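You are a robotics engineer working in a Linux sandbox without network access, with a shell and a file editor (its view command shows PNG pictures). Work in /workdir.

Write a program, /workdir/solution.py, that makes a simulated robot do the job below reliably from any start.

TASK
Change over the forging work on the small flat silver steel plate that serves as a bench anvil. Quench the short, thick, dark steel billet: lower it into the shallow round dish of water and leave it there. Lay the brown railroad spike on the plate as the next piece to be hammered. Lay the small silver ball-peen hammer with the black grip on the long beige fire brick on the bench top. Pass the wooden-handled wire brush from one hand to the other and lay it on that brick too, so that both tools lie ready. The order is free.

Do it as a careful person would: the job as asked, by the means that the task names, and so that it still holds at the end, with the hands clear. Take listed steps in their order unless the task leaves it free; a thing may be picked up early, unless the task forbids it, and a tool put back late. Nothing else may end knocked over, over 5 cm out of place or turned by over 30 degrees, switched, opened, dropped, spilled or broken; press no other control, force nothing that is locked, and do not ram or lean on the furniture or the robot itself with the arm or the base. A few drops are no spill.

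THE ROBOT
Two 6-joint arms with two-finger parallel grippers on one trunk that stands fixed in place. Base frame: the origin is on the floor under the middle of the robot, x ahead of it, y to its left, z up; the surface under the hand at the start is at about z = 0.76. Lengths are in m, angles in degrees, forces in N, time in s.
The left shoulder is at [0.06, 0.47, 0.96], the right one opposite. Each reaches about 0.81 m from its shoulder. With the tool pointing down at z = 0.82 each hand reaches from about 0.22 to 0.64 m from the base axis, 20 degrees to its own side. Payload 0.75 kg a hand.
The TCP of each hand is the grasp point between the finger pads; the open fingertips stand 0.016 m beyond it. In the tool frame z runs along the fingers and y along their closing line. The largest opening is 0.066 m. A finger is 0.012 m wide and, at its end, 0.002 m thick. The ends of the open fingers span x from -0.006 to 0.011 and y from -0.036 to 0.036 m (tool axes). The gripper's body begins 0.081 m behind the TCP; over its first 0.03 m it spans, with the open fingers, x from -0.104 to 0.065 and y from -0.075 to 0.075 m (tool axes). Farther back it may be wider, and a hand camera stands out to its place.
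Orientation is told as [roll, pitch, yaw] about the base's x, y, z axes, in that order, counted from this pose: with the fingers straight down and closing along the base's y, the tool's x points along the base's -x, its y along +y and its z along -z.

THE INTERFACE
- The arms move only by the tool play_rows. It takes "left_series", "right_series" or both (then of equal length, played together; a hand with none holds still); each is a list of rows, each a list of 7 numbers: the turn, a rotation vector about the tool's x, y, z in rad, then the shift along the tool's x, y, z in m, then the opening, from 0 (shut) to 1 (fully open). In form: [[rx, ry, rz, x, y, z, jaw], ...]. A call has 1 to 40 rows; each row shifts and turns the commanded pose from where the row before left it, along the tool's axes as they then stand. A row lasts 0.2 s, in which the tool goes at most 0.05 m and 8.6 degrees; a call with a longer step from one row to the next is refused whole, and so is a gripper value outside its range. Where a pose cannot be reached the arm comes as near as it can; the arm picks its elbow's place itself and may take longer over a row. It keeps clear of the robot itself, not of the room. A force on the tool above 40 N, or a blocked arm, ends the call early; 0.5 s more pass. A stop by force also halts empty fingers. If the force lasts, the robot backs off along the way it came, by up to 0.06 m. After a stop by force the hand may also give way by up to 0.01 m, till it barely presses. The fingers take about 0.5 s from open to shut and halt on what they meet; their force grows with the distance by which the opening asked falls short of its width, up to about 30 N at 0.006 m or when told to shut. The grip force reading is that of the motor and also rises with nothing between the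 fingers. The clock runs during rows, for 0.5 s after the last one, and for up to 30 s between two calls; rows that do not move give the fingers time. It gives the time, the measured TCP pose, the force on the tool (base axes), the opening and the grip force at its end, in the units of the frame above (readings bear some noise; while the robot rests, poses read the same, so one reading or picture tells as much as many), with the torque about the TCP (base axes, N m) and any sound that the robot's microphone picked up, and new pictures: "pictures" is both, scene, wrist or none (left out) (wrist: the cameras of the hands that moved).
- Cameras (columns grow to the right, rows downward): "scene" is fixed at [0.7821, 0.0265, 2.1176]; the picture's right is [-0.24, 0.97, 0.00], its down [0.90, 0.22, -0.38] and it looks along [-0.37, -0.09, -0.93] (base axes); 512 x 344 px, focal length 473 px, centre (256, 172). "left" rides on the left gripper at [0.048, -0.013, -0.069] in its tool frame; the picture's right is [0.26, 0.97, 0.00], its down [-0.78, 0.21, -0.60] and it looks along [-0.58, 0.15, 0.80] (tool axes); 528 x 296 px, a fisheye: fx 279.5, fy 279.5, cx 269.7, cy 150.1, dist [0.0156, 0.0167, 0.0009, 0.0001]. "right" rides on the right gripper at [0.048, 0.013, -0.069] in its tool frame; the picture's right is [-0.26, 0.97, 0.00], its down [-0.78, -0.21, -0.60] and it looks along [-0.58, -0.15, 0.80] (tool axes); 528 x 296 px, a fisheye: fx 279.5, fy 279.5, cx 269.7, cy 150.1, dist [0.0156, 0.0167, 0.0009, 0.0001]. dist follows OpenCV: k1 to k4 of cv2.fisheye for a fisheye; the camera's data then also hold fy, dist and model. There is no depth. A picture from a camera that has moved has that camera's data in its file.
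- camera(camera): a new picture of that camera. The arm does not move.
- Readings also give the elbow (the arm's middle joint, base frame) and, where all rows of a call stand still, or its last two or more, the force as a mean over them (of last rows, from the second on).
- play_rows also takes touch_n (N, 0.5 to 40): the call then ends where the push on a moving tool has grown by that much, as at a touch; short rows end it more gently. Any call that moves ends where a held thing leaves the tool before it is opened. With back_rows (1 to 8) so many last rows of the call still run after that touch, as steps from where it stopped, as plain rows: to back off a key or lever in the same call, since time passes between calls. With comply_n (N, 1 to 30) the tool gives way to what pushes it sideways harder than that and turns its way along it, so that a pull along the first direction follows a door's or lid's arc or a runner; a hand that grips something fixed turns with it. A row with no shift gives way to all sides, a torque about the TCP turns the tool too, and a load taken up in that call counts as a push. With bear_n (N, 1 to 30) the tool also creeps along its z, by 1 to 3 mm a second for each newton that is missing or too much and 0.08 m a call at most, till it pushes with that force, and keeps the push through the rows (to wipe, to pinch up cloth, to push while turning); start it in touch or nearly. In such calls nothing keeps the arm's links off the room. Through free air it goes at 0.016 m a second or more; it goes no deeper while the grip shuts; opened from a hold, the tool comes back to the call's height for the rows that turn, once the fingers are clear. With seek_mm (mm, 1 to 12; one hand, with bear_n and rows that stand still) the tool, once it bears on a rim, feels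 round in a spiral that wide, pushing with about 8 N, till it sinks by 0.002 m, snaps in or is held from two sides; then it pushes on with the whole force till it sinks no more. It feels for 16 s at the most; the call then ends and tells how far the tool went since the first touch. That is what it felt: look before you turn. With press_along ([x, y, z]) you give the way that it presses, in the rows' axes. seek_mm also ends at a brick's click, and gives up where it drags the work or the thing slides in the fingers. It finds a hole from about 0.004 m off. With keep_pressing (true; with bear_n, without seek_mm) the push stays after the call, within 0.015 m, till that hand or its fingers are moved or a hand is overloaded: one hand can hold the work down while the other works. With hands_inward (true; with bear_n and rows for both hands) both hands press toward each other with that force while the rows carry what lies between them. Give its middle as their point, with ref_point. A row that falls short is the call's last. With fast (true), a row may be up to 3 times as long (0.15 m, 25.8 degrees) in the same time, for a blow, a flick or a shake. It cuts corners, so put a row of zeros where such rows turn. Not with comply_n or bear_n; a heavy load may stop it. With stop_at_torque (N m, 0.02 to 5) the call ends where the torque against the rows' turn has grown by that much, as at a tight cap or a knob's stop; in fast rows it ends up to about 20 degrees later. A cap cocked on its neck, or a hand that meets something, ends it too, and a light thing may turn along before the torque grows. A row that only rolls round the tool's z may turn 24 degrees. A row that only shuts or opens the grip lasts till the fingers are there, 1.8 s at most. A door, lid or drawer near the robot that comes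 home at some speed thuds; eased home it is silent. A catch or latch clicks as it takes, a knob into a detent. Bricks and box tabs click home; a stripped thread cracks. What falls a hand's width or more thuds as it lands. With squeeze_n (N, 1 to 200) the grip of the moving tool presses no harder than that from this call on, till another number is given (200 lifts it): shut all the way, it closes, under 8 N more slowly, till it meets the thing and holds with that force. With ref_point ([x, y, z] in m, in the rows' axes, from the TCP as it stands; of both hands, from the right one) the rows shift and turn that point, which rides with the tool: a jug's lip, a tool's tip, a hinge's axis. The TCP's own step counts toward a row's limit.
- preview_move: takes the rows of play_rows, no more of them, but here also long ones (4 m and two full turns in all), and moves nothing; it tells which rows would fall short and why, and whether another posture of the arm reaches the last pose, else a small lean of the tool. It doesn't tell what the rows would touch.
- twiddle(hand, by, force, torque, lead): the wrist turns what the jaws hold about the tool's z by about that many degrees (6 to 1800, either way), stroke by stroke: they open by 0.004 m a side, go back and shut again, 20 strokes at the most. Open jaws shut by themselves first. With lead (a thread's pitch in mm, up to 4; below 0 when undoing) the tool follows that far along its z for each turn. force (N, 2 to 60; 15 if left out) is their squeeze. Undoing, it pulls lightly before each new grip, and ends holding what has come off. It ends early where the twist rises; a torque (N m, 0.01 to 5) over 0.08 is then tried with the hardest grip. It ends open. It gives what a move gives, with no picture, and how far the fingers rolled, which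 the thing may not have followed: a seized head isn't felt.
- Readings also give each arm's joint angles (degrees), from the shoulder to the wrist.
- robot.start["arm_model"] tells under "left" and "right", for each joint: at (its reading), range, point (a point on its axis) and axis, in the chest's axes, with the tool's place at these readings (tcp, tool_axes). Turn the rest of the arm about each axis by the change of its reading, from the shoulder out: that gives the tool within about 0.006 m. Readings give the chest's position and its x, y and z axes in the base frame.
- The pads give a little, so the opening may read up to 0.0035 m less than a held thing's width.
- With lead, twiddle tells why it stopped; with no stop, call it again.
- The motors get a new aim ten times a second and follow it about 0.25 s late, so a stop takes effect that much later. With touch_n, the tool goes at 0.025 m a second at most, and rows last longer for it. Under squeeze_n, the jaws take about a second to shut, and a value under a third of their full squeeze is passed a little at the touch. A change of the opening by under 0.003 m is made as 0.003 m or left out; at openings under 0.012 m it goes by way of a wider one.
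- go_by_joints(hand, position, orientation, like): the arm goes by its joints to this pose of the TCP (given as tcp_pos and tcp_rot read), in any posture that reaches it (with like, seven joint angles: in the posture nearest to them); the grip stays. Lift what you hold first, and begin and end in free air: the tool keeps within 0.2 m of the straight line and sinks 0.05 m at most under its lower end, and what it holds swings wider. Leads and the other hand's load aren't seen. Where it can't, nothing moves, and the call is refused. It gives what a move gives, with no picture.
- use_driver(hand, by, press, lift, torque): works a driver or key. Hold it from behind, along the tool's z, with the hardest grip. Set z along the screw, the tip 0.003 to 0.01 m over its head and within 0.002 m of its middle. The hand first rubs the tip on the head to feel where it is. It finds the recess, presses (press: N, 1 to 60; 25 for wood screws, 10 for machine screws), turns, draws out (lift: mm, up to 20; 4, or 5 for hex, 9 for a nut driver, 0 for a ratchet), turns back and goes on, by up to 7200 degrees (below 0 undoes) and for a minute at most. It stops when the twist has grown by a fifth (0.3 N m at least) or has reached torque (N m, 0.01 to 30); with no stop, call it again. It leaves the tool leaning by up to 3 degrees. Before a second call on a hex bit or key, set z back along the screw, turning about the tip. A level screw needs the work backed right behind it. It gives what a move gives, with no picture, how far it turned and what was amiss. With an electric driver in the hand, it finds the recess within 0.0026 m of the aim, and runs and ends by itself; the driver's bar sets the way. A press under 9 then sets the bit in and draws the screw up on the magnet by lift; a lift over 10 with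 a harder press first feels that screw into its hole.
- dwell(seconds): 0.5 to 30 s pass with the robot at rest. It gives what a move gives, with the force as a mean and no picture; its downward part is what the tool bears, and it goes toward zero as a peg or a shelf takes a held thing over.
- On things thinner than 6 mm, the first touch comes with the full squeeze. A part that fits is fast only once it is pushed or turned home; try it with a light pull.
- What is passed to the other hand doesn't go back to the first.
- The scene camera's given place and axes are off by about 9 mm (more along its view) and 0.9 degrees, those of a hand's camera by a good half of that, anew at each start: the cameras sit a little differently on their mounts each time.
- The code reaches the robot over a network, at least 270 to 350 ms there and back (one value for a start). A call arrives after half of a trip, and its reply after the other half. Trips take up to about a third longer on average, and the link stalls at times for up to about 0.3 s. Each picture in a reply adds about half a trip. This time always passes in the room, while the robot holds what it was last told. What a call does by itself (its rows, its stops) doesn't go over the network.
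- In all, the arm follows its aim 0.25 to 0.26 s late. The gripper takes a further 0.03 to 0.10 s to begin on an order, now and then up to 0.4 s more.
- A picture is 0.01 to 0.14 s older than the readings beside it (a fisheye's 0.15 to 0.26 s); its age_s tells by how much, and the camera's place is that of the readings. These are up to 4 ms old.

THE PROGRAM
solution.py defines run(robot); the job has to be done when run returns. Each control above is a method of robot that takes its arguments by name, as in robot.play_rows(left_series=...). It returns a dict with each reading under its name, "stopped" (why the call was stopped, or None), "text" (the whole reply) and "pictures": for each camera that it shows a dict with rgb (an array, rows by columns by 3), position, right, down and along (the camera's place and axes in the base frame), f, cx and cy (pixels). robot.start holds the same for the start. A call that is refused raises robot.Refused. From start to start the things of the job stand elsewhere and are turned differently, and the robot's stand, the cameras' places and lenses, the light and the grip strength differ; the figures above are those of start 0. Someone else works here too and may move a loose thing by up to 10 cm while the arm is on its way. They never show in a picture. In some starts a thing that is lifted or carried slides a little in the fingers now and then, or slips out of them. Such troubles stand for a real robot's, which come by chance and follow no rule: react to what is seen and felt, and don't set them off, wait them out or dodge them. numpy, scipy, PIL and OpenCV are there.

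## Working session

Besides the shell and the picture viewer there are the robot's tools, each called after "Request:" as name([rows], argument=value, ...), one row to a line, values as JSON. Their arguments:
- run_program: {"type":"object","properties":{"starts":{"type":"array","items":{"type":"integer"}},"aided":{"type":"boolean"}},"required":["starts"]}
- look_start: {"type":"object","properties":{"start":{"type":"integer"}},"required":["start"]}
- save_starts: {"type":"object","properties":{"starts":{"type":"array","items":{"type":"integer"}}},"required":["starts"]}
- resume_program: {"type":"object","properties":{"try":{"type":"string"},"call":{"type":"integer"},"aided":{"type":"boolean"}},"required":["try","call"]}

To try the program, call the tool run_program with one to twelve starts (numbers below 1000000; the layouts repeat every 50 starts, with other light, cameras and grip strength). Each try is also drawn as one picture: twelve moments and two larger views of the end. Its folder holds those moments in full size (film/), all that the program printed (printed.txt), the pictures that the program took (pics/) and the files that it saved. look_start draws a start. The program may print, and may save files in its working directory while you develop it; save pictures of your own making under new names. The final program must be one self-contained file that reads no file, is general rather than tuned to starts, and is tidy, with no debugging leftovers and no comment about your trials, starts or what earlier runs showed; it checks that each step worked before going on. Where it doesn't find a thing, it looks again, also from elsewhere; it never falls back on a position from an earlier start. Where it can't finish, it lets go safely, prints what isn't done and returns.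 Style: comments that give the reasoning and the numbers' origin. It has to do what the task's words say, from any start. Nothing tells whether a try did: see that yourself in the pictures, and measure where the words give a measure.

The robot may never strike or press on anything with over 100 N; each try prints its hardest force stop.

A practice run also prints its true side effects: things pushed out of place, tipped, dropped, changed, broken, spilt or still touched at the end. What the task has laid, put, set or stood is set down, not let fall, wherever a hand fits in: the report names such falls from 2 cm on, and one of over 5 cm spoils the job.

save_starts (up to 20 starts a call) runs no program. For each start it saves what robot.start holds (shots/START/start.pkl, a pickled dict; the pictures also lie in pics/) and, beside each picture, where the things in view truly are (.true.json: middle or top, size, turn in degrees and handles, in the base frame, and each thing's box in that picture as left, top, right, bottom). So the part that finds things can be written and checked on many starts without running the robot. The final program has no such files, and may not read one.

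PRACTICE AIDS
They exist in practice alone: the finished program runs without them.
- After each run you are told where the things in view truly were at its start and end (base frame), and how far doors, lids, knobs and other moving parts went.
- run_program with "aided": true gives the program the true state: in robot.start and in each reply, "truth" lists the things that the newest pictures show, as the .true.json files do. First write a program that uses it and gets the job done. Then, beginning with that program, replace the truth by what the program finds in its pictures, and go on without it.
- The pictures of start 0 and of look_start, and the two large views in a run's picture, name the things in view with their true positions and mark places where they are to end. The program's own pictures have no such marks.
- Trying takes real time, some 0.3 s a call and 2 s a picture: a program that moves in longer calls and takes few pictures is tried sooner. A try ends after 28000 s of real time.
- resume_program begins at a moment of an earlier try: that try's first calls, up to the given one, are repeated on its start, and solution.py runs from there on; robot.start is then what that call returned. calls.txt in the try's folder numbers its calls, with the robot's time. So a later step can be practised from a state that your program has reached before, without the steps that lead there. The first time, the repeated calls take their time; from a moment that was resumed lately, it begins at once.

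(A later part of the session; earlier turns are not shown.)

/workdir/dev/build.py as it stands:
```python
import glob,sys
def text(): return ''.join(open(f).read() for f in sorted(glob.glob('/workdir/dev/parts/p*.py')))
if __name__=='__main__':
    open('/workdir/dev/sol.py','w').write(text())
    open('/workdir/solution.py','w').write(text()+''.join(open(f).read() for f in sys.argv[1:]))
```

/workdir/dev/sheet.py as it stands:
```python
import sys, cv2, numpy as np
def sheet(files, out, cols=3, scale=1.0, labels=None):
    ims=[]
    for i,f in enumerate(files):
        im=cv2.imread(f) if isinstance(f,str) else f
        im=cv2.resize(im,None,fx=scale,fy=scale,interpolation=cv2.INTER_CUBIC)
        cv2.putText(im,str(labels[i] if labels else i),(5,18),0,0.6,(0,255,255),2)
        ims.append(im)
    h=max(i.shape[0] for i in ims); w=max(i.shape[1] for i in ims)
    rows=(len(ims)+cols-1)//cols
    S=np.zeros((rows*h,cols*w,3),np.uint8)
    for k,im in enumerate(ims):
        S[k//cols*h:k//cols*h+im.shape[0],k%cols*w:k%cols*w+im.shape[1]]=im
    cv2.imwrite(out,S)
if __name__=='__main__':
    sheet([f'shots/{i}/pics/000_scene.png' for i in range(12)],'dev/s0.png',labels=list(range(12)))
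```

View /workdir/dev/s.png

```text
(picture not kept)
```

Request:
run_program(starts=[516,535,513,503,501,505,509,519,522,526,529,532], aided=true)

```text
start 516: the program ran to its end; ended at 321 s after 155 calls; force stops 0; side effects: none; picture: runs/038_start516/film.png
truly, at the start (base frame, m): steel billet middle [0.42, -0.08, 0.779], turned -90.0 degrees; flux dish middle [0.46, 0.179, 0.781], turned 164.0 degrees; railroad spike middle [0.292, -0.168, 0.768], turned 39.0 degrees; steel plate middle [0.42, -0.08, 0.764], turned -90.0 degrees; ball-peen hammer middle [0.31, -0.394, 0.77], turned -90.0 degrees; large fire brick middle [0.544, -0.322, 0.792], turned -79.0 degrees; wire brush middle [0.249, 0.102, 0.78], turned -89.0 degrees; hand file middle [0.715, -0.428, 0.769], turned -91.0 degrees; right bench drawer middle [0.378, -0.42, 0.644], slid to 0.0 (shut 0.0, open 0.33); center punch middle [0.778, -0.393, 0.766], turned 3.0 degrees; wrench jaw middle [0.738, -0.118, 0.777], slid to -0.0 (shut -0.012, open 0.03)
truly, at the end (base frame, m): steel billet middle [0.464, 0.175, 0.775], turned -59.0 degrees; flux dish middle [0.464, 0.176, 0.781], turned 164.0 degrees; railroad spike middle [0.419, -0.079, 0.776], turned 90.0 degrees; steel plate middle [0.42, -0.08, 0.764], turned -90.0 degrees; ball-peen hammer middle [0.523, -0.353, 0.833], turned -80.0 degrees; large fire brick middle [0.544, -0.322, 0.792], turned -79.0 degrees; wire brush middle [0.578, -0.296, 0.844], turned -87.0 degrees; oil quench can middle [0.305, 0.575, 0.93], turned -80.0 degrees
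truly, parts that move: right bench drawer slides from 0 (shut) to 330 (open) mm: 0 at the start, 0 to 0 on the way, 0 at the end; wrench jaw slides from -12 (shut) to 30 (open) mm: -0 at the start, -0 to -0 on the way, -0 at the end; wrench nut turns from -1080 (shut) to 2700 (open) degrees: -0 at the start, -0 to -0 on the way, -0 at the end; box jaw tongs rein turns from -7 (shut) to 28 (open) degrees: -0.1 at the start, -0.1 to -0.1 on the way, -0.1 at the end; left bench drawer slides from 0 (shut) to 330 (open) mm: 0 at the start, 0 to 0 on the way, 0 at the end; igniter button slides from 0 (shut) to 8 (open) mm: -0 at the start, -0 to -0 on the way, -0 at the end

start 535: the program ran to its end; ended at 311 s after 142 calls; force stops 0; side effects: none; picture: runs/038_start535/film.png
truly, at the start (base frame, m): steel billet middle [0.42, 0.07, 0.779], turned -90.0 degrees; flux dish middle [0.46, 0.284, 0.781], turned 106.0 degrees; railroad spike middle [0.275, -0.014, 0.768], turned 68.0 degrees; steel plate middle [0.42, 0.07, 0.764], turned -90.0 degrees; ball-peen hammer middle [0.31, -0.244, 0.77], turned -90.0 degrees; large fire brick middle [0.545, -0.295, 0.792], turned -52.0 degrees; wire brush middle [0.263, 0.232, 0.78], turned 102.0 degrees; pipe wrench middle [0.728, 0.215, 0.773], turned -90.0 degrees; right bench drawer middle [0.378, -0.27, 0.644], slid to 0.0 (shut 0.0, open 0.33); left bench drawer middle [0.378, 0.51, 0.644], slid to 0.0 (shut 0.0, open 0.33); oil quench can middle [0.305, 0.725, 0.93], turned -80.0 degrees; forge door middle [0.721, 0.691, 0.943], turned to 0.0 degrees (shut 0.0, open 100.0); water quench can middle [0.872, 0.405, 0.87], turned -70.0 degrees
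truly, at the end (base frame, m): flux dish middle [0.46, 0.282, 0.781], turned 107.0 degrees; railroad spike middle [0.417, 0.061, 0.776], turned 90.0 degrees; steel plate middle [0.42, 0.07, 0.764], turned -90.0 degrees; ball-peen hammer middle [0.541, -0.334, 0.833], turned -53.0 degrees; large fire brick middle [0.545, -0.295, 0.792], turned -52.0 degrees; wire brush middle [0.563, -0.253, 0.844], turned -59.0 degrees
truly, parts that move: right bench drawer slides from 0 (shut) to 330 (open) mm: 0 at the start, 0 to 0 on the way, 0 at the end; left bench drawer slides from 0 (shut) to 330 (open) mm: 0 at the start, 0 to 0 on the way, 0 at the end; forge door turns from 0 (shut) to 100 (open) degrees: 0 at the start, 0 to 0 on the way, 0 at the end; wrench jaw slides from -12 (shut) to 30 (open) mm: -0 at the start, -0 to -0 on the way, -0 at the end; wrench nut turns from -1080 (shut) to 2700 (open) degrees: -0 at the start, -0 to -0 on the way, -0 at the end; box jaw tongs rein turns from -7 (shut) to 28 (open) degrees: -0.1 at the start, -0.1 to -0.1 on the way, -0.1 at the end

start 513: the program ran to its end; ended at 311 s after 153 calls; force stops 0; side effects: none; picture: runs/038_start513/film.png
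truly, at the start (base frame, m): steel billet middle [0.42, -0.03, 0.779], turned -90.0 degrees; flux dish middle [0.498, 0.13, 0.781], turned -76.0 degrees; railroad spike middle [0.337, -0.051, 0.768], turned -90.0 degrees; steel plate middle [0.42, -0.03, 0.764], turned -90.0 degrees; ball-peen hammer middle [0.31, -0.344, 0.77], turned -90.0 degrees; large fire brick middle [0.496, -0.296, 0.792], turned -117.0 degrees; wire brush middle [0.27, 0.1, 0.78], turned -90.0 degrees
truly, at the end (base frame, m): steel billet middle [0.503, 0.129, 0.775], turned -75.0 degrees; flux dish middle [0.5, 0.128, 0.781], turned -76.0 degrees; railroad spike middle [0.429, -0.02, 0.776], turned -90.0 degrees; steel plate middle [0.419, -0.029, 0.764], turned -90.0 degrees; ball-peen hammer middle [0.454, -0.306, 0.833], turned -118.0 degrees; large fire brick middle [0.496, -0.296, 0.792], turned -117.0 degrees; wire brush middle [0.538, -0.289, 0.844], turned -117.0 degrees
truly, parts that move: right bench drawer slides from 0 (shut) to 330 (open) mm: 0 at the start, 0 to 0 on the way, 0 at the end; wrench jaw slides from -12 (shut) to 30 (open) mm: -0 at the start, -0 to -0 on the way, -0 at the end; wrench nut turns from -1080 (shut) to 2700 (open) degrees: -0 at the start, -0 to -0 on the way, -0 at the end; box jaw tongs rein turns from -7 (shut) to 28 (open) degrees: -0.1 at the start, -0.1 to -0.1 on the way, -0.1 at the end; left bench drawer slides from 0 (shut) to 330 (open) mm: 0 at the start, 0 to 0 on the way, 0 at the end

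start 503: the program ran to its end; ended at 283 s after 134 calls; force stops 0; side effects: none; picture: runs/038_start503/film.png
truly, at the start (base frame, m): steel billet middle [0.42, 0.07, 0.779], turned -90.0 degrees; flux dish middle [0.485, 0.315, 0.781], turned -179.0 degrees; railroad spike middle [0.321, 0.059, 0.768], turned 91.0 degrees; steel plate middle [0.42, 0.07, 0.764], turned -90.0 degrees; ball-peen hammer middle [0.31, -0.244, 0.77], turned -90.0 degrees; large fire brick middle [0.52, -0.283, 0.792], turned -66.0 degrees; wire brush middle [0.27, 0.2, 0.78], turned -90.0 degrees; right bench drawer middle [0.378, -0.27, 0.644], slid to 0.0 (shut 0.0, open 0.33); pipe wrench middle [0.728, 0.215, 0.773], turned -90.0 degrees; oil quench can middle [0.305, 0.725, 0.93], turned -80.0 degrees
truly, at the end (base frame, m): flux dish middle [0.488, 0.314, 0.781], turned -179.0 degrees; railroad spike middle [0.418, 0.061, 0.776], turned 90.0 degrees; steel plate middle [0.42, 0.07, 0.764], turned -90.0 degrees; ball-peen hammer middle [0.503, -0.323, 0.833], turned -67.0 degrees; large fire brick middle [0.52, -0.283, 0.792], turned -66.0 degrees; wire brush middle [0.542, -0.245, 0.844], turned -66.0 degrees
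truly, parts that move: right bench drawer slides from 0 (shut) to 330 (open) mm: 0 at the start, 0 to 0 on the way, 0 at the end; wrench jaw slides from -12 (shut) to 30 (open) mm: -0 at the start, -0 to -0 on the way, -0 at the end; wrench nut turns from -1080 (shut) to 2700 (open) degrees: -0 at the start, -0 to -0 on the way, -0 at the end; left bench drawer slides from 0 (shut) to 330 (open) mm: 0 at the start, 0 to 0 on the way, 0 at the end; grinding wheel turns from 0 (shut) to 360 (open) degrees: 0 at the start, 0 to 0 on the way, 0 at the end; grinder switch turns from -22 (shut) to 22 (open) degrees: -22 at the start, -22 to -22 on the way, -22 at the end; box jaw tongs rein turns from -7 (shut) to 28 (open) degrees: -0.1 at the start, -0.1 to -0.1 on the way, -0.1 at the end

start 501: the program ran to its end; ended at 260 s after 126 calls; force stops 0; side effects: none; picture: runs/038_start501/film.png
truly, at the start (base frame, m): steel billet middle [0.42, 0.02, 0.779], turned -90.0 degrees; flux dish middle [0.478, 0.206, 0.781], turned 127.0 degrees; railroad spike middle [0.332, 0.031, 0.768], turned 94.0 degrees; steel plate middle [0.42, 0.02, 0.764], turned -90.0 degrees; ball-peen hammer middle [0.31, -0.294, 0.77], turned -90.0 degrees; large fire brick middle [0.535, -0.214, 0.792], turned 106.0 degrees; wire brush middle [0.27, 0.15, 0.78], turned -90.0 degrees; right bench drawer middle [0.378, -0.32, 0.644], slid to 0.0 (shut 0.0, open 0.33)
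truly, at the end (base frame, m): flux dish middle [0.48, 0.204, 0.781], turned 127.0 degrees; railroad spike middle [0.414, 0.012, 0.776], turned 90.0 degrees; steel plate middle [0.42, 0.02, 0.764], turned -90.0 degrees; ball-peen hammer middle [0.516, -0.25, 0.833], turned -74.0 degrees; large fire brick middle [0.535, -0.214, 0.792], turned 106.0 degrees; wire brush middle [0.564, -0.18, 0.844], turned -80.0 degrees
truly, parts that move: right bench drawer slides from 0 (shut) to 330 (open) mm: 0 at the start, 0 to 0 on the way, 0 at the end; wrench jaw slides from -12 (shut) to 30 (open) mm: -0 at the start, -0 to -0 on the way, -0 at the end; wrench nut turns from -1080 (shut) to 2700 (open) degrees: -0 at the start, -0 to -0 on the way, -0 at the end; box jaw tongs rein turns from -7 (shut) to 28 (open) degrees: -0.1 at the start, -0.1 to -0.1 on the way, -0.1 at the end; left bench drawer slides from 0 (shut) to 330 (open) mm: 0 at the start, 0 to 0 on the way, 0 at the end

start 505: the program ran to its end; ended at 280 s after 132 calls; force stops 0; side effects: none; picture: runs/038_start505/film.png
truly, at the start (base frame, m): steel billet middle [0.42, 0.02, 0.779], turned -90.0 degrees; flux dish middle [0.528, 0.265, 0.781], turned -115.0 degrees; railroad spike middle [0.289, -0.091, 0.768], turned 2.0 degrees; steel plate middle [0.42, 0.02, 0.764], turned -90.0 degrees; ball-peen hammer middle [0.31, -0.294, 0.77], turned -90.0 degrees; large fire brick middle [0.585, -0.213, 0.792], turned -72.0 degrees; wire brush middle [0.286, 0.101, 0.78], turned -81.0 degrees; right bench drawer middle [0.378, -0.32, 0.644], slid to 0.0 (shut 0.0, open 0.33)
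truly, at the end (base frame, m): steel billet middle [0.536, 0.262, 0.775], turned -59.0 degrees; flux dish middle [0.533, 0.261, 0.781], turned -115.0 degrees; railroad spike middle [0.417, 0.022, 0.776], turned 90.0 degrees; steel plate middle [0.42, 0.02, 0.764], turned -90.0 degrees; ball-peen hammer middle [0.565, -0.255, 0.833], turned -72.0 degrees; large fire brick middle [0.585, -0.213, 0.792], turned -72.0 degrees; wire brush middle [0.609, -0.183, 0.844], turned -79.0 degrees
truly, parts that move: right bench drawer slides from 0 (shut) to 330 (open) mm: 0 at the start, 0 to 0 on the way, 0 at the end; wrench jaw slides from -12 (shut) to 30 (open) mm: -0 at the start, -0 to -0 on the way, -0 at the end; wrench nut turns from -1080 (shut) to 2700 (open) degrees: -0 at the start, -0 to -0 on the way, -0 at the end; box jaw tongs rein turns from -7 (shut) to 28 (open) degrees: -0.1 at the start, -0.1 to -0.1 on the way, -0.1 at the end; left bench drawer slides from 0 (shut) to 330 (open) mm: 0 at the start, 0 to 0 on the way, 0 at the end

start 509: the program ran to its end; ended at 264 s after 127 calls; force stops 0; side effects: none; picture: runs/038_start509/film.png
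truly, at the start (base frame, m): steel billet middle [0.42, 0.07, 0.779], turned -90.0 degrees; flux dish middle [0.468, 0.313, 0.781], turned -89.0 degrees; railroad spike middle [0.337, 0.049, 0.768], turned -90.0 degrees; steel plate middle [0.42, 0.07, 0.764], turned -90.0 degrees; ball-peen hammer middle [0.31, -0.244, 0.77], turned -90.0 degrees; large fire brick middle [0.536, -0.29, 0.792], turned -169.0 degrees; wire brush middle [0.287, 0.119, 0.78], turned -91.0 degrees; pipe wrench middle [0.728, 0.215, 0.773], turned -90.0 degrees; right bench drawer middle [0.378, -0.27, 0.644], slid to 0.0 (shut 0.0, open 0.33)
truly, at the end (base frame, m): flux dish middle [0.47, 0.312, 0.781], turned -89.0 degrees; railroad spike middle [0.431, 0.07, 0.776], turned -90.0 degrees; steel plate middle [0.42, 0.07, 0.764], turned -90.0 degrees; ball-peen hammer middle [0.507, -0.263, 0.833], turned -170.0 degrees; large fire brick middle [0.536, -0.29, 0.792], turned -169.0 degrees; wire brush middle [0.572, -0.315, 0.844], turned -168.0 degrees
truly, parts that move: right bench drawer slides from 0 (shut) to 330 (open) mm: 0 at the start, 0 to 0 on the way, 0 at the end; wrench jaw slides from -12 (shut) to 30 (open) mm: -0 at the start, -0 to -0 on the way, -0 at the end; wrench nut turns from -1080 (shut) to 2700 (open) degrees: -0 at the start, -0 to -0 on the way, -0 at the end; grinder switch turns from -22 (shut) to 22 (open) degrees: -22 at the start, -22 to -22 on the way, -22 at the end; grinding wheel turns from 0 (shut) to 360 (open) degrees: 0 at the start, 0 to 0 on the way, 0 at the end; box jaw tongs rein turns from -7 (shut) to 28 (open) degrees: -0.1 at the start, -0.1 to -0.1 on the way, -0.1 at the end

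start 519: the program ran to its end; ended at 326 s after 162 calls; force stops 0; side effects: none; picture: runs/038_start519/film.png
truly, at the start (base frame, m): steel billet middle [0.42, -0.03, 0.779], turned -90.0 degrees; flux dish middle [0.59, 0.129, 0.781], turned -180.0 degrees; railroad spike middle [0.317, -0.134, 0.768], turned -2.0 degrees; steel plate middle [0.42, -0.03, 0.764], turned -90.0 degrees; ball-peen hammer middle [0.31, -0.344, 0.77], turned -90.0 degrees; large fire brick middle [0.567, -0.216, 0.792], turned 80.0 degrees; wire brush middle [0.27, 0.1, 0.78], turned -90.0 degrees; pipe wrench middle [0.728, 0.115, 0.773], turned -90.0 degrees
truly, at the end (base frame, m): steel billet middle [0.59, 0.131, 0.775], turned -31.0 degrees; flux dish middle [0.59, 0.129, 0.781], turned -180.0 degrees; railroad spike middle [0.418, -0.031, 0.776], turned 89.0 degrees; steel plate middle [0.421, -0.03, 0.764], turned -90.0 degrees; ball-peen hammer middle [0.531, -0.241, 0.833], turned -100.0 degrees; large fire brick middle [0.567, -0.216, 0.792], turned 80.0 degrees; wire brush middle [0.608, -0.199, 0.844], turned -101.0 degrees
truly, parts that move: right bench drawer slides from 0 (shut) to 330 (open) mm: 0 at the start, 0 to 0 on the way, 0 at the end; wrench jaw slides from -12 (shut) to 30 (open) mm: -0 at the start, -0 to -0 on the way, -0 at the end; wrench nut turns from -1080 (shut) to 2700 (open) degrees: -0 at the start, -0 to -0 on the way, -0 at the end; box jaw tongs rein turns from -7 (shut) to 28 (open) degrees: -0.1 at the start, -0.1 to -0.1 on the way, -0.1 at the end; left bench drawer slides from 0 (shut) to 330 (open) mm: 0 at the start, 0 to 0 on the way, 0 at the end

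start 522: the program ran to its end; ended at 318 s after 150 calls; force stops 0; side effects: none; picture: runs/038_start522/film.png
truly, at the start (base frame, m): steel billet middle [0.42, -0.03, 0.779], turned -90.0 degrees; flux dish middle [0.516, 0.134, 0.781], turned -150.0 degrees; railroad spike middle [0.343, -0.04, 0.768], turned -95.0 degrees; steel plate middle [0.42, -0.03, 0.764], turned -90.0 degrees; ball-peen hammer middle [0.31, -0.344, 0.77], turned -90.0 degrees; large fire brick middle [0.528, -0.285, 0.792], turned -41.0 degrees; wire brush middle [0.288, 0.214, 0.78], turned 76.0 degrees
truly, at the end (base frame, m): steel billet middle [0.518, 0.131, 0.775], turned -61.0 degrees; flux dish middle [0.517, 0.132, 0.781], turned -150.0 degrees; railroad spike middle [0.431, -0.019, 0.776], turned -90.0 degrees; steel plate middle [0.42, -0.03, 0.764], turned -90.0 degrees; ball-peen hammer middle [0.53, -0.328, 0.833], turned -42.0 degrees; large fire brick middle [0.528, -0.285, 0.792], turned -41.0 degrees; wire brush middle [0.538, -0.244, 0.844], turned -48.0 degrees
truly, parts that move: right bench drawer slides from 0 (shut) to 330 (open) mm: 0 at the start, 0 to 0 on the way, 0 at the end; wrench jaw slides from -12 (shut) to 30 (open) mm: -0 at the start, -0 to -0 on the way, -0 at the end; wrench nut turns from -1080 (shut) to 2700 (open) degrees: -0 at the start, -0 to -0 on the way, -0 at the end; box jaw tongs rein turns from -7 (shut) to 28 (open) degrees: -0.1 at the start, -0.1 to -0.1 on the way, -0.1 at the end; left bench drawer slides from 0 (shut) to 330 (open) mm: 0 at the start, 0 to 0 on the way, 0 at the end

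start 526: the program ran to its end; ended at 327 s after 155 calls; force stops 0; side effects: none; picture: runs/038_start526/film.png
truly, at the start (base frame, m): steel billet middle [0.42, -0.03, 0.779], turned -90.0 degrees; flux dish middle [0.456, 0.129, 0.781], turned 158.0 degrees; railroad spike middle [0.3, -0.13, 0.768], turned 9.0 degrees; steel plate middle [0.42, -0.03, 0.764], turned -90.0 degrees; ball-peen hammer middle [0.31, -0.344, 0.77], turned -90.0 degrees; large fire brick middle [0.446, -0.362, 0.792], turned -89.0 degrees; wire brush middle [0.305, 0.164, 0.78], turned -80.0 degrees
truly, at the end (base frame, m): steel billet middle [0.459, 0.125, 0.775], turned -75.0 degrees; flux dish middle [0.459, 0.125, 0.781], turned 158.0 degrees; railroad spike middle [0.417, -0.034, 0.776], turned 90.0 degrees; steel plate middle [0.42, -0.03, 0.764], turned -90.0 degrees; ball-peen hammer middle [0.417, -0.39, 0.833], turned -90.0 degrees; large fire brick middle [0.446, -0.362, 0.792], turned -89.0 degrees; wire brush middle [0.479, -0.341, 0.844], turned -89.0 degrees
truly, parts that move: right bench drawer slides from 0 (shut) to 330 (open) mm: 0 at the start, 0 to 0 on the way, 0 at the end; wrench jaw slides from -12 (shut) to 30 (open) mm: -0 at the start, -0 to -0 on the way, -0 at the end; wrench nut turns from -1080 (shut) to 2700 (open) degrees: -0 at the start, -0 to -0 on the way, -0 at the end; left bench drawer slides from 0 (shut) to 330 (open) mm: 0 at the start, 0 to 0 on the way, 0 at the end; grinding wheel turns from 0 (shut) to 360 (open) degrees: 0 at the start, 0 to 0 on the way, 0 at the end; box jaw tongs rein turns from -7 (shut) to 28 (open) degrees: -0.1 at the start, -0.1 to -0.1 on the way, -0.1 at the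 end

start 529: the program ran to its end; ended at 336 s after 164 calls; force stops 0; side effects: none; picture: runs/038_start529/film.png
truly, at the start (base frame, m): steel billet middle [0.42, -0.03, 0.779], turned -90.0 degrees; flux dish middle [0.496, 0.233, 0.781], turned -89.0 degrees; railroad spike middle [0.345, -0.124, 0.768], turned 179.0 degrees; steel plate middle [0.42, -0.03, 0.764], turned -90.0 degrees; ball-peen hammer middle [0.31, -0.344, 0.77], turned -90.0 degrees; large fire brick middle [0.558, -0.284, 0.792], turned -13.0 degrees; wire brush middle [0.303, 0.178, 0.78], turned 123.0 degrees
truly, at the end (base frame, m): steel billet middle [0.5, 0.232, 0.775], turned -60.0 degrees; flux dish middle [0.497, 0.232, 0.781], turned -89.0 degrees; railroad spike middle [0.431, -0.018, 0.776], turned -90.0 degrees; steel plate middle [0.42, -0.03, 0.764], turned -90.0 degrees; ball-peen hammer middle [0.538, -0.241, 0.833], turned 166.0 degrees; large fire brick middle [0.558, -0.284, 0.792], turned -13.0 degrees; wire brush middle [0.574, -0.315, 0.844], turned 167.0 degrees
truly, parts that move: right bench drawer slides from 0 (shut) to 330 (open) mm: 0 at the start, 0 to 0 on the way, 0 at the end; wrench jaw slides from -12 (shut) to 30 (open) mm: -0 at the start, -0 to -0 on the way, -0 at the end; wrench nut turns from -1080 (shut) to 2700 (open) degrees: -0 at the start, -0 to -0 on the way, -0 at the end; box jaw tongs rein turns from -7 (shut) to 28 (open) degrees: -0.1 at the start, -0.1 to -0.1 on the way, -0.1 at the end; left bench drawer slides from 0 (shut) to 330 (open) mm: 0 at the start, 0 to 0 on the way, 0 at the end; forge door turns from 0 (shut) to 100 (open) degrees: 0 at the start, 0 to 0 on the way, 0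 at the end; igniter button slides from 0 (shut) to 8 (open) mm: -0 at the start, -0 to -0 on the way, -0 at the end

start 532: the program ran to its end; ended at 284 s after 133 calls; force stops 0; side effects: none; picture: runs/038_start532/film.png
truly, at the start (base frame, m): steel billet middle [0.42, 0.07, 0.779], turned -90.0 degrees; flux dish middle [0.478, 0.374, 0.781], turned -7.0 degrees; railroad spike middle [0.285, 0.029, 0.768], turned 66.0 degrees; steel plate middle [0.42, 0.07, 0.764], turned -90.0 degrees; ball-peen hammer middle [0.31, -0.244, 0.77], turned -90.0 degrees; large fire brick middle [0.511, -0.283, 0.792], turned 103.0 degrees; wire brush middle [0.284, 0.288, 0.78], turned -116.0 degrees; pipe wrench middle [0.728, 0.215, 0.773], turned -90.0 degrees; right bench drawer middle [0.378, -0.27, 0.644], slid to 0.0 (shut 0.0, open 0.33)
truly, at the end (base frame, m): flux dish middle [0.482, 0.372, 0.781], turned -7.0 degrees; railroad spike middle [0.419, 0.059, 0.776], turned 91.0 degrees; steel plate middle [0.42, 0.07, 0.764], turned -90.0 degrees; ball-peen hammer middle [0.489, -0.316, 0.833], turned -79.0 degrees; large fire brick middle [0.511, -0.283, 0.792], turned 103.0 degrees; wire brush middle [0.539, -0.253, 0.844], turned -77.0 degrees
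truly, parts that move: right bench drawer slides from 0 (shut) to 330 (open) mm: 0 at the start, 0 to 0 on the way, 0 at the end; wrench jaw slides from -12 (shut) to 30 (open) mm: -0 at the start, -0 to -0 on the way, -0 at the end; wrench nut turns from -1080 (shut) to 2700 (open) degrees: -0 at the start, -0 to -0 on the way, -0 at the end; left bench drawer slides from 0 (shut) to 330 (open) mm: 0 at the start, 0 to 0 on the way, 0 at the end; grinding wheel turns from 0 (shut) to 360 (open) degrees: 0 at the start, 0 to 0 on the way, 0 at the end; box jaw tongs rein turns from -7 (shut) to 28 (open) degrees: -0.1 at the start, -0.1 to -0.1 on the way, -0.1 at the end
```

```bash
cd /workdir/dev && cat > ends.py <<'E'
import sys,glob,cv2
from sheet import sheet
ims=[];lab=[]
for d in sorted(glob.glob(f'../runs/{sys.argv[1]}_start*')):
    s=d.split('start')[-1]
    if sys.argv[2:] and s not in sys.argv[2:]: continue
    im=cv2.imread(sorted(glob.glob(d+'/film/*.png'))[-1]); h,w=im.shape[:2]
    ims.append(im[int(h*.2):,int(w*.12):int(w*.88)]); lab.append(s)
sheet(ims,'s.png',cols=3 if len(ims)<10 else 4,scale=(500 if len(ims)<10 else 420)/ims[0].shape[1],labels=lab)
E
python3 ends.py 038 535 503 501 509 532; cat ../runs/038_*/printed.txt | head; grep -c "distrust\|STOP" ../runs/038_*/trace.txt | tr '\n' ' '; tail -3 /workdir/solution.py | cut -c1-100
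```

```text
../runs/038_start501/trace.txt:0 ../runs/038_start503/trace.txt:0 ../runs/038_start505/trace.txt:0 ../runs/038_start509/trace.txt:0 ../runs/038_start513/trace.txt:0 ../runs/038_start516/trace.txt:0 ../runs/038_start519/trace.txt:0 ../runs/038_start522/trace.txt:0 ../runs/038_start526/trace.txt:0 ../runs/038_start529/trace.txt:0 ../runs/038_start532/trace.txt:0 ../runs/038_start535/trace.txt:0     finally:
        import resource; _say('cpu',round(_time.process_time()),'wall',round(_time.time()-t0),'MB',r
        _pk.dump(_S['log'],open('log.pkl','wb')); _pk.dump(_S['still'],open('still.pkl','wb')); open
```

View /workdir/dev/s.png

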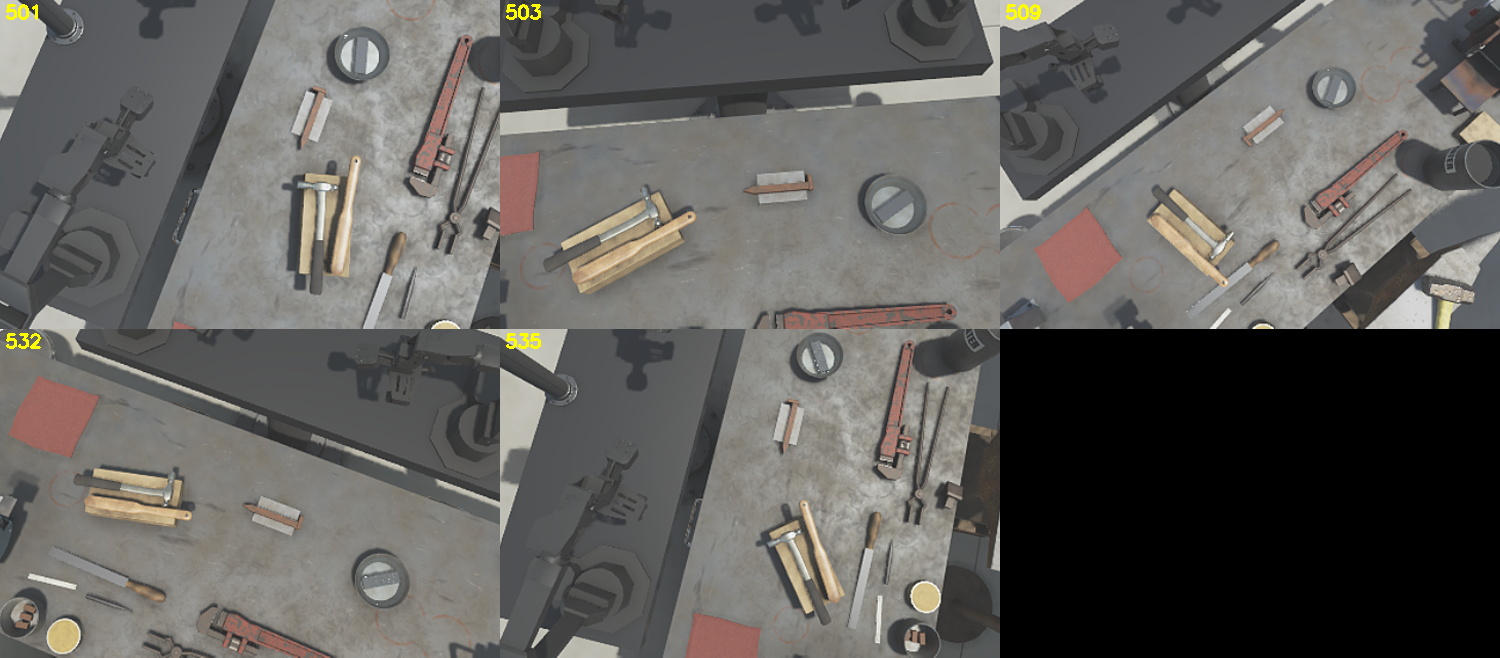

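```bash
cd /workdir/dev && python3 build.py && python3 lint.py; wc -l /workdir/solution.py; grep -n "truth\|DEBUG\|dbg\|open(" /workdir/solution.py | head; ls /workdir /workdir/runs | tail -40
```

```text
unused layer 464
unused layer 467
local unused sweep layer
1646 lines
["# A pose is (x, y, z, yaw, pitch, roll) in m and rad. A thing's x axis runs from its tail to its", "# head, and its origin lies on whatever it rests on. A hand's origin is its TCP, its z axis runs up", "# An outline runs counter-clockwise round a level face. It is looked for in the picture's", 'def run(self):', 'def run(robot):', 'Job(robot).run()']
1645 /workdir/solution.py
027_start127
027_start129
027_start130
027_start137
027_start138
027_start139
028_start203
028_start217
029_start203
030_start203
031_start203
032_start203
033_start40
033_start41
033_start42
033_start43
033_start44
033_start45
033_start46
033_start47
033_start48
033_start49
037_start45
037_start540
037_start541
037_start542
037_start543
037_start544
038_start501
038_start503
038_start505
038_start509
038_start513
038_start516
038_start519
038_start522
038_start526
038_start529
038_start532
038_start535
```

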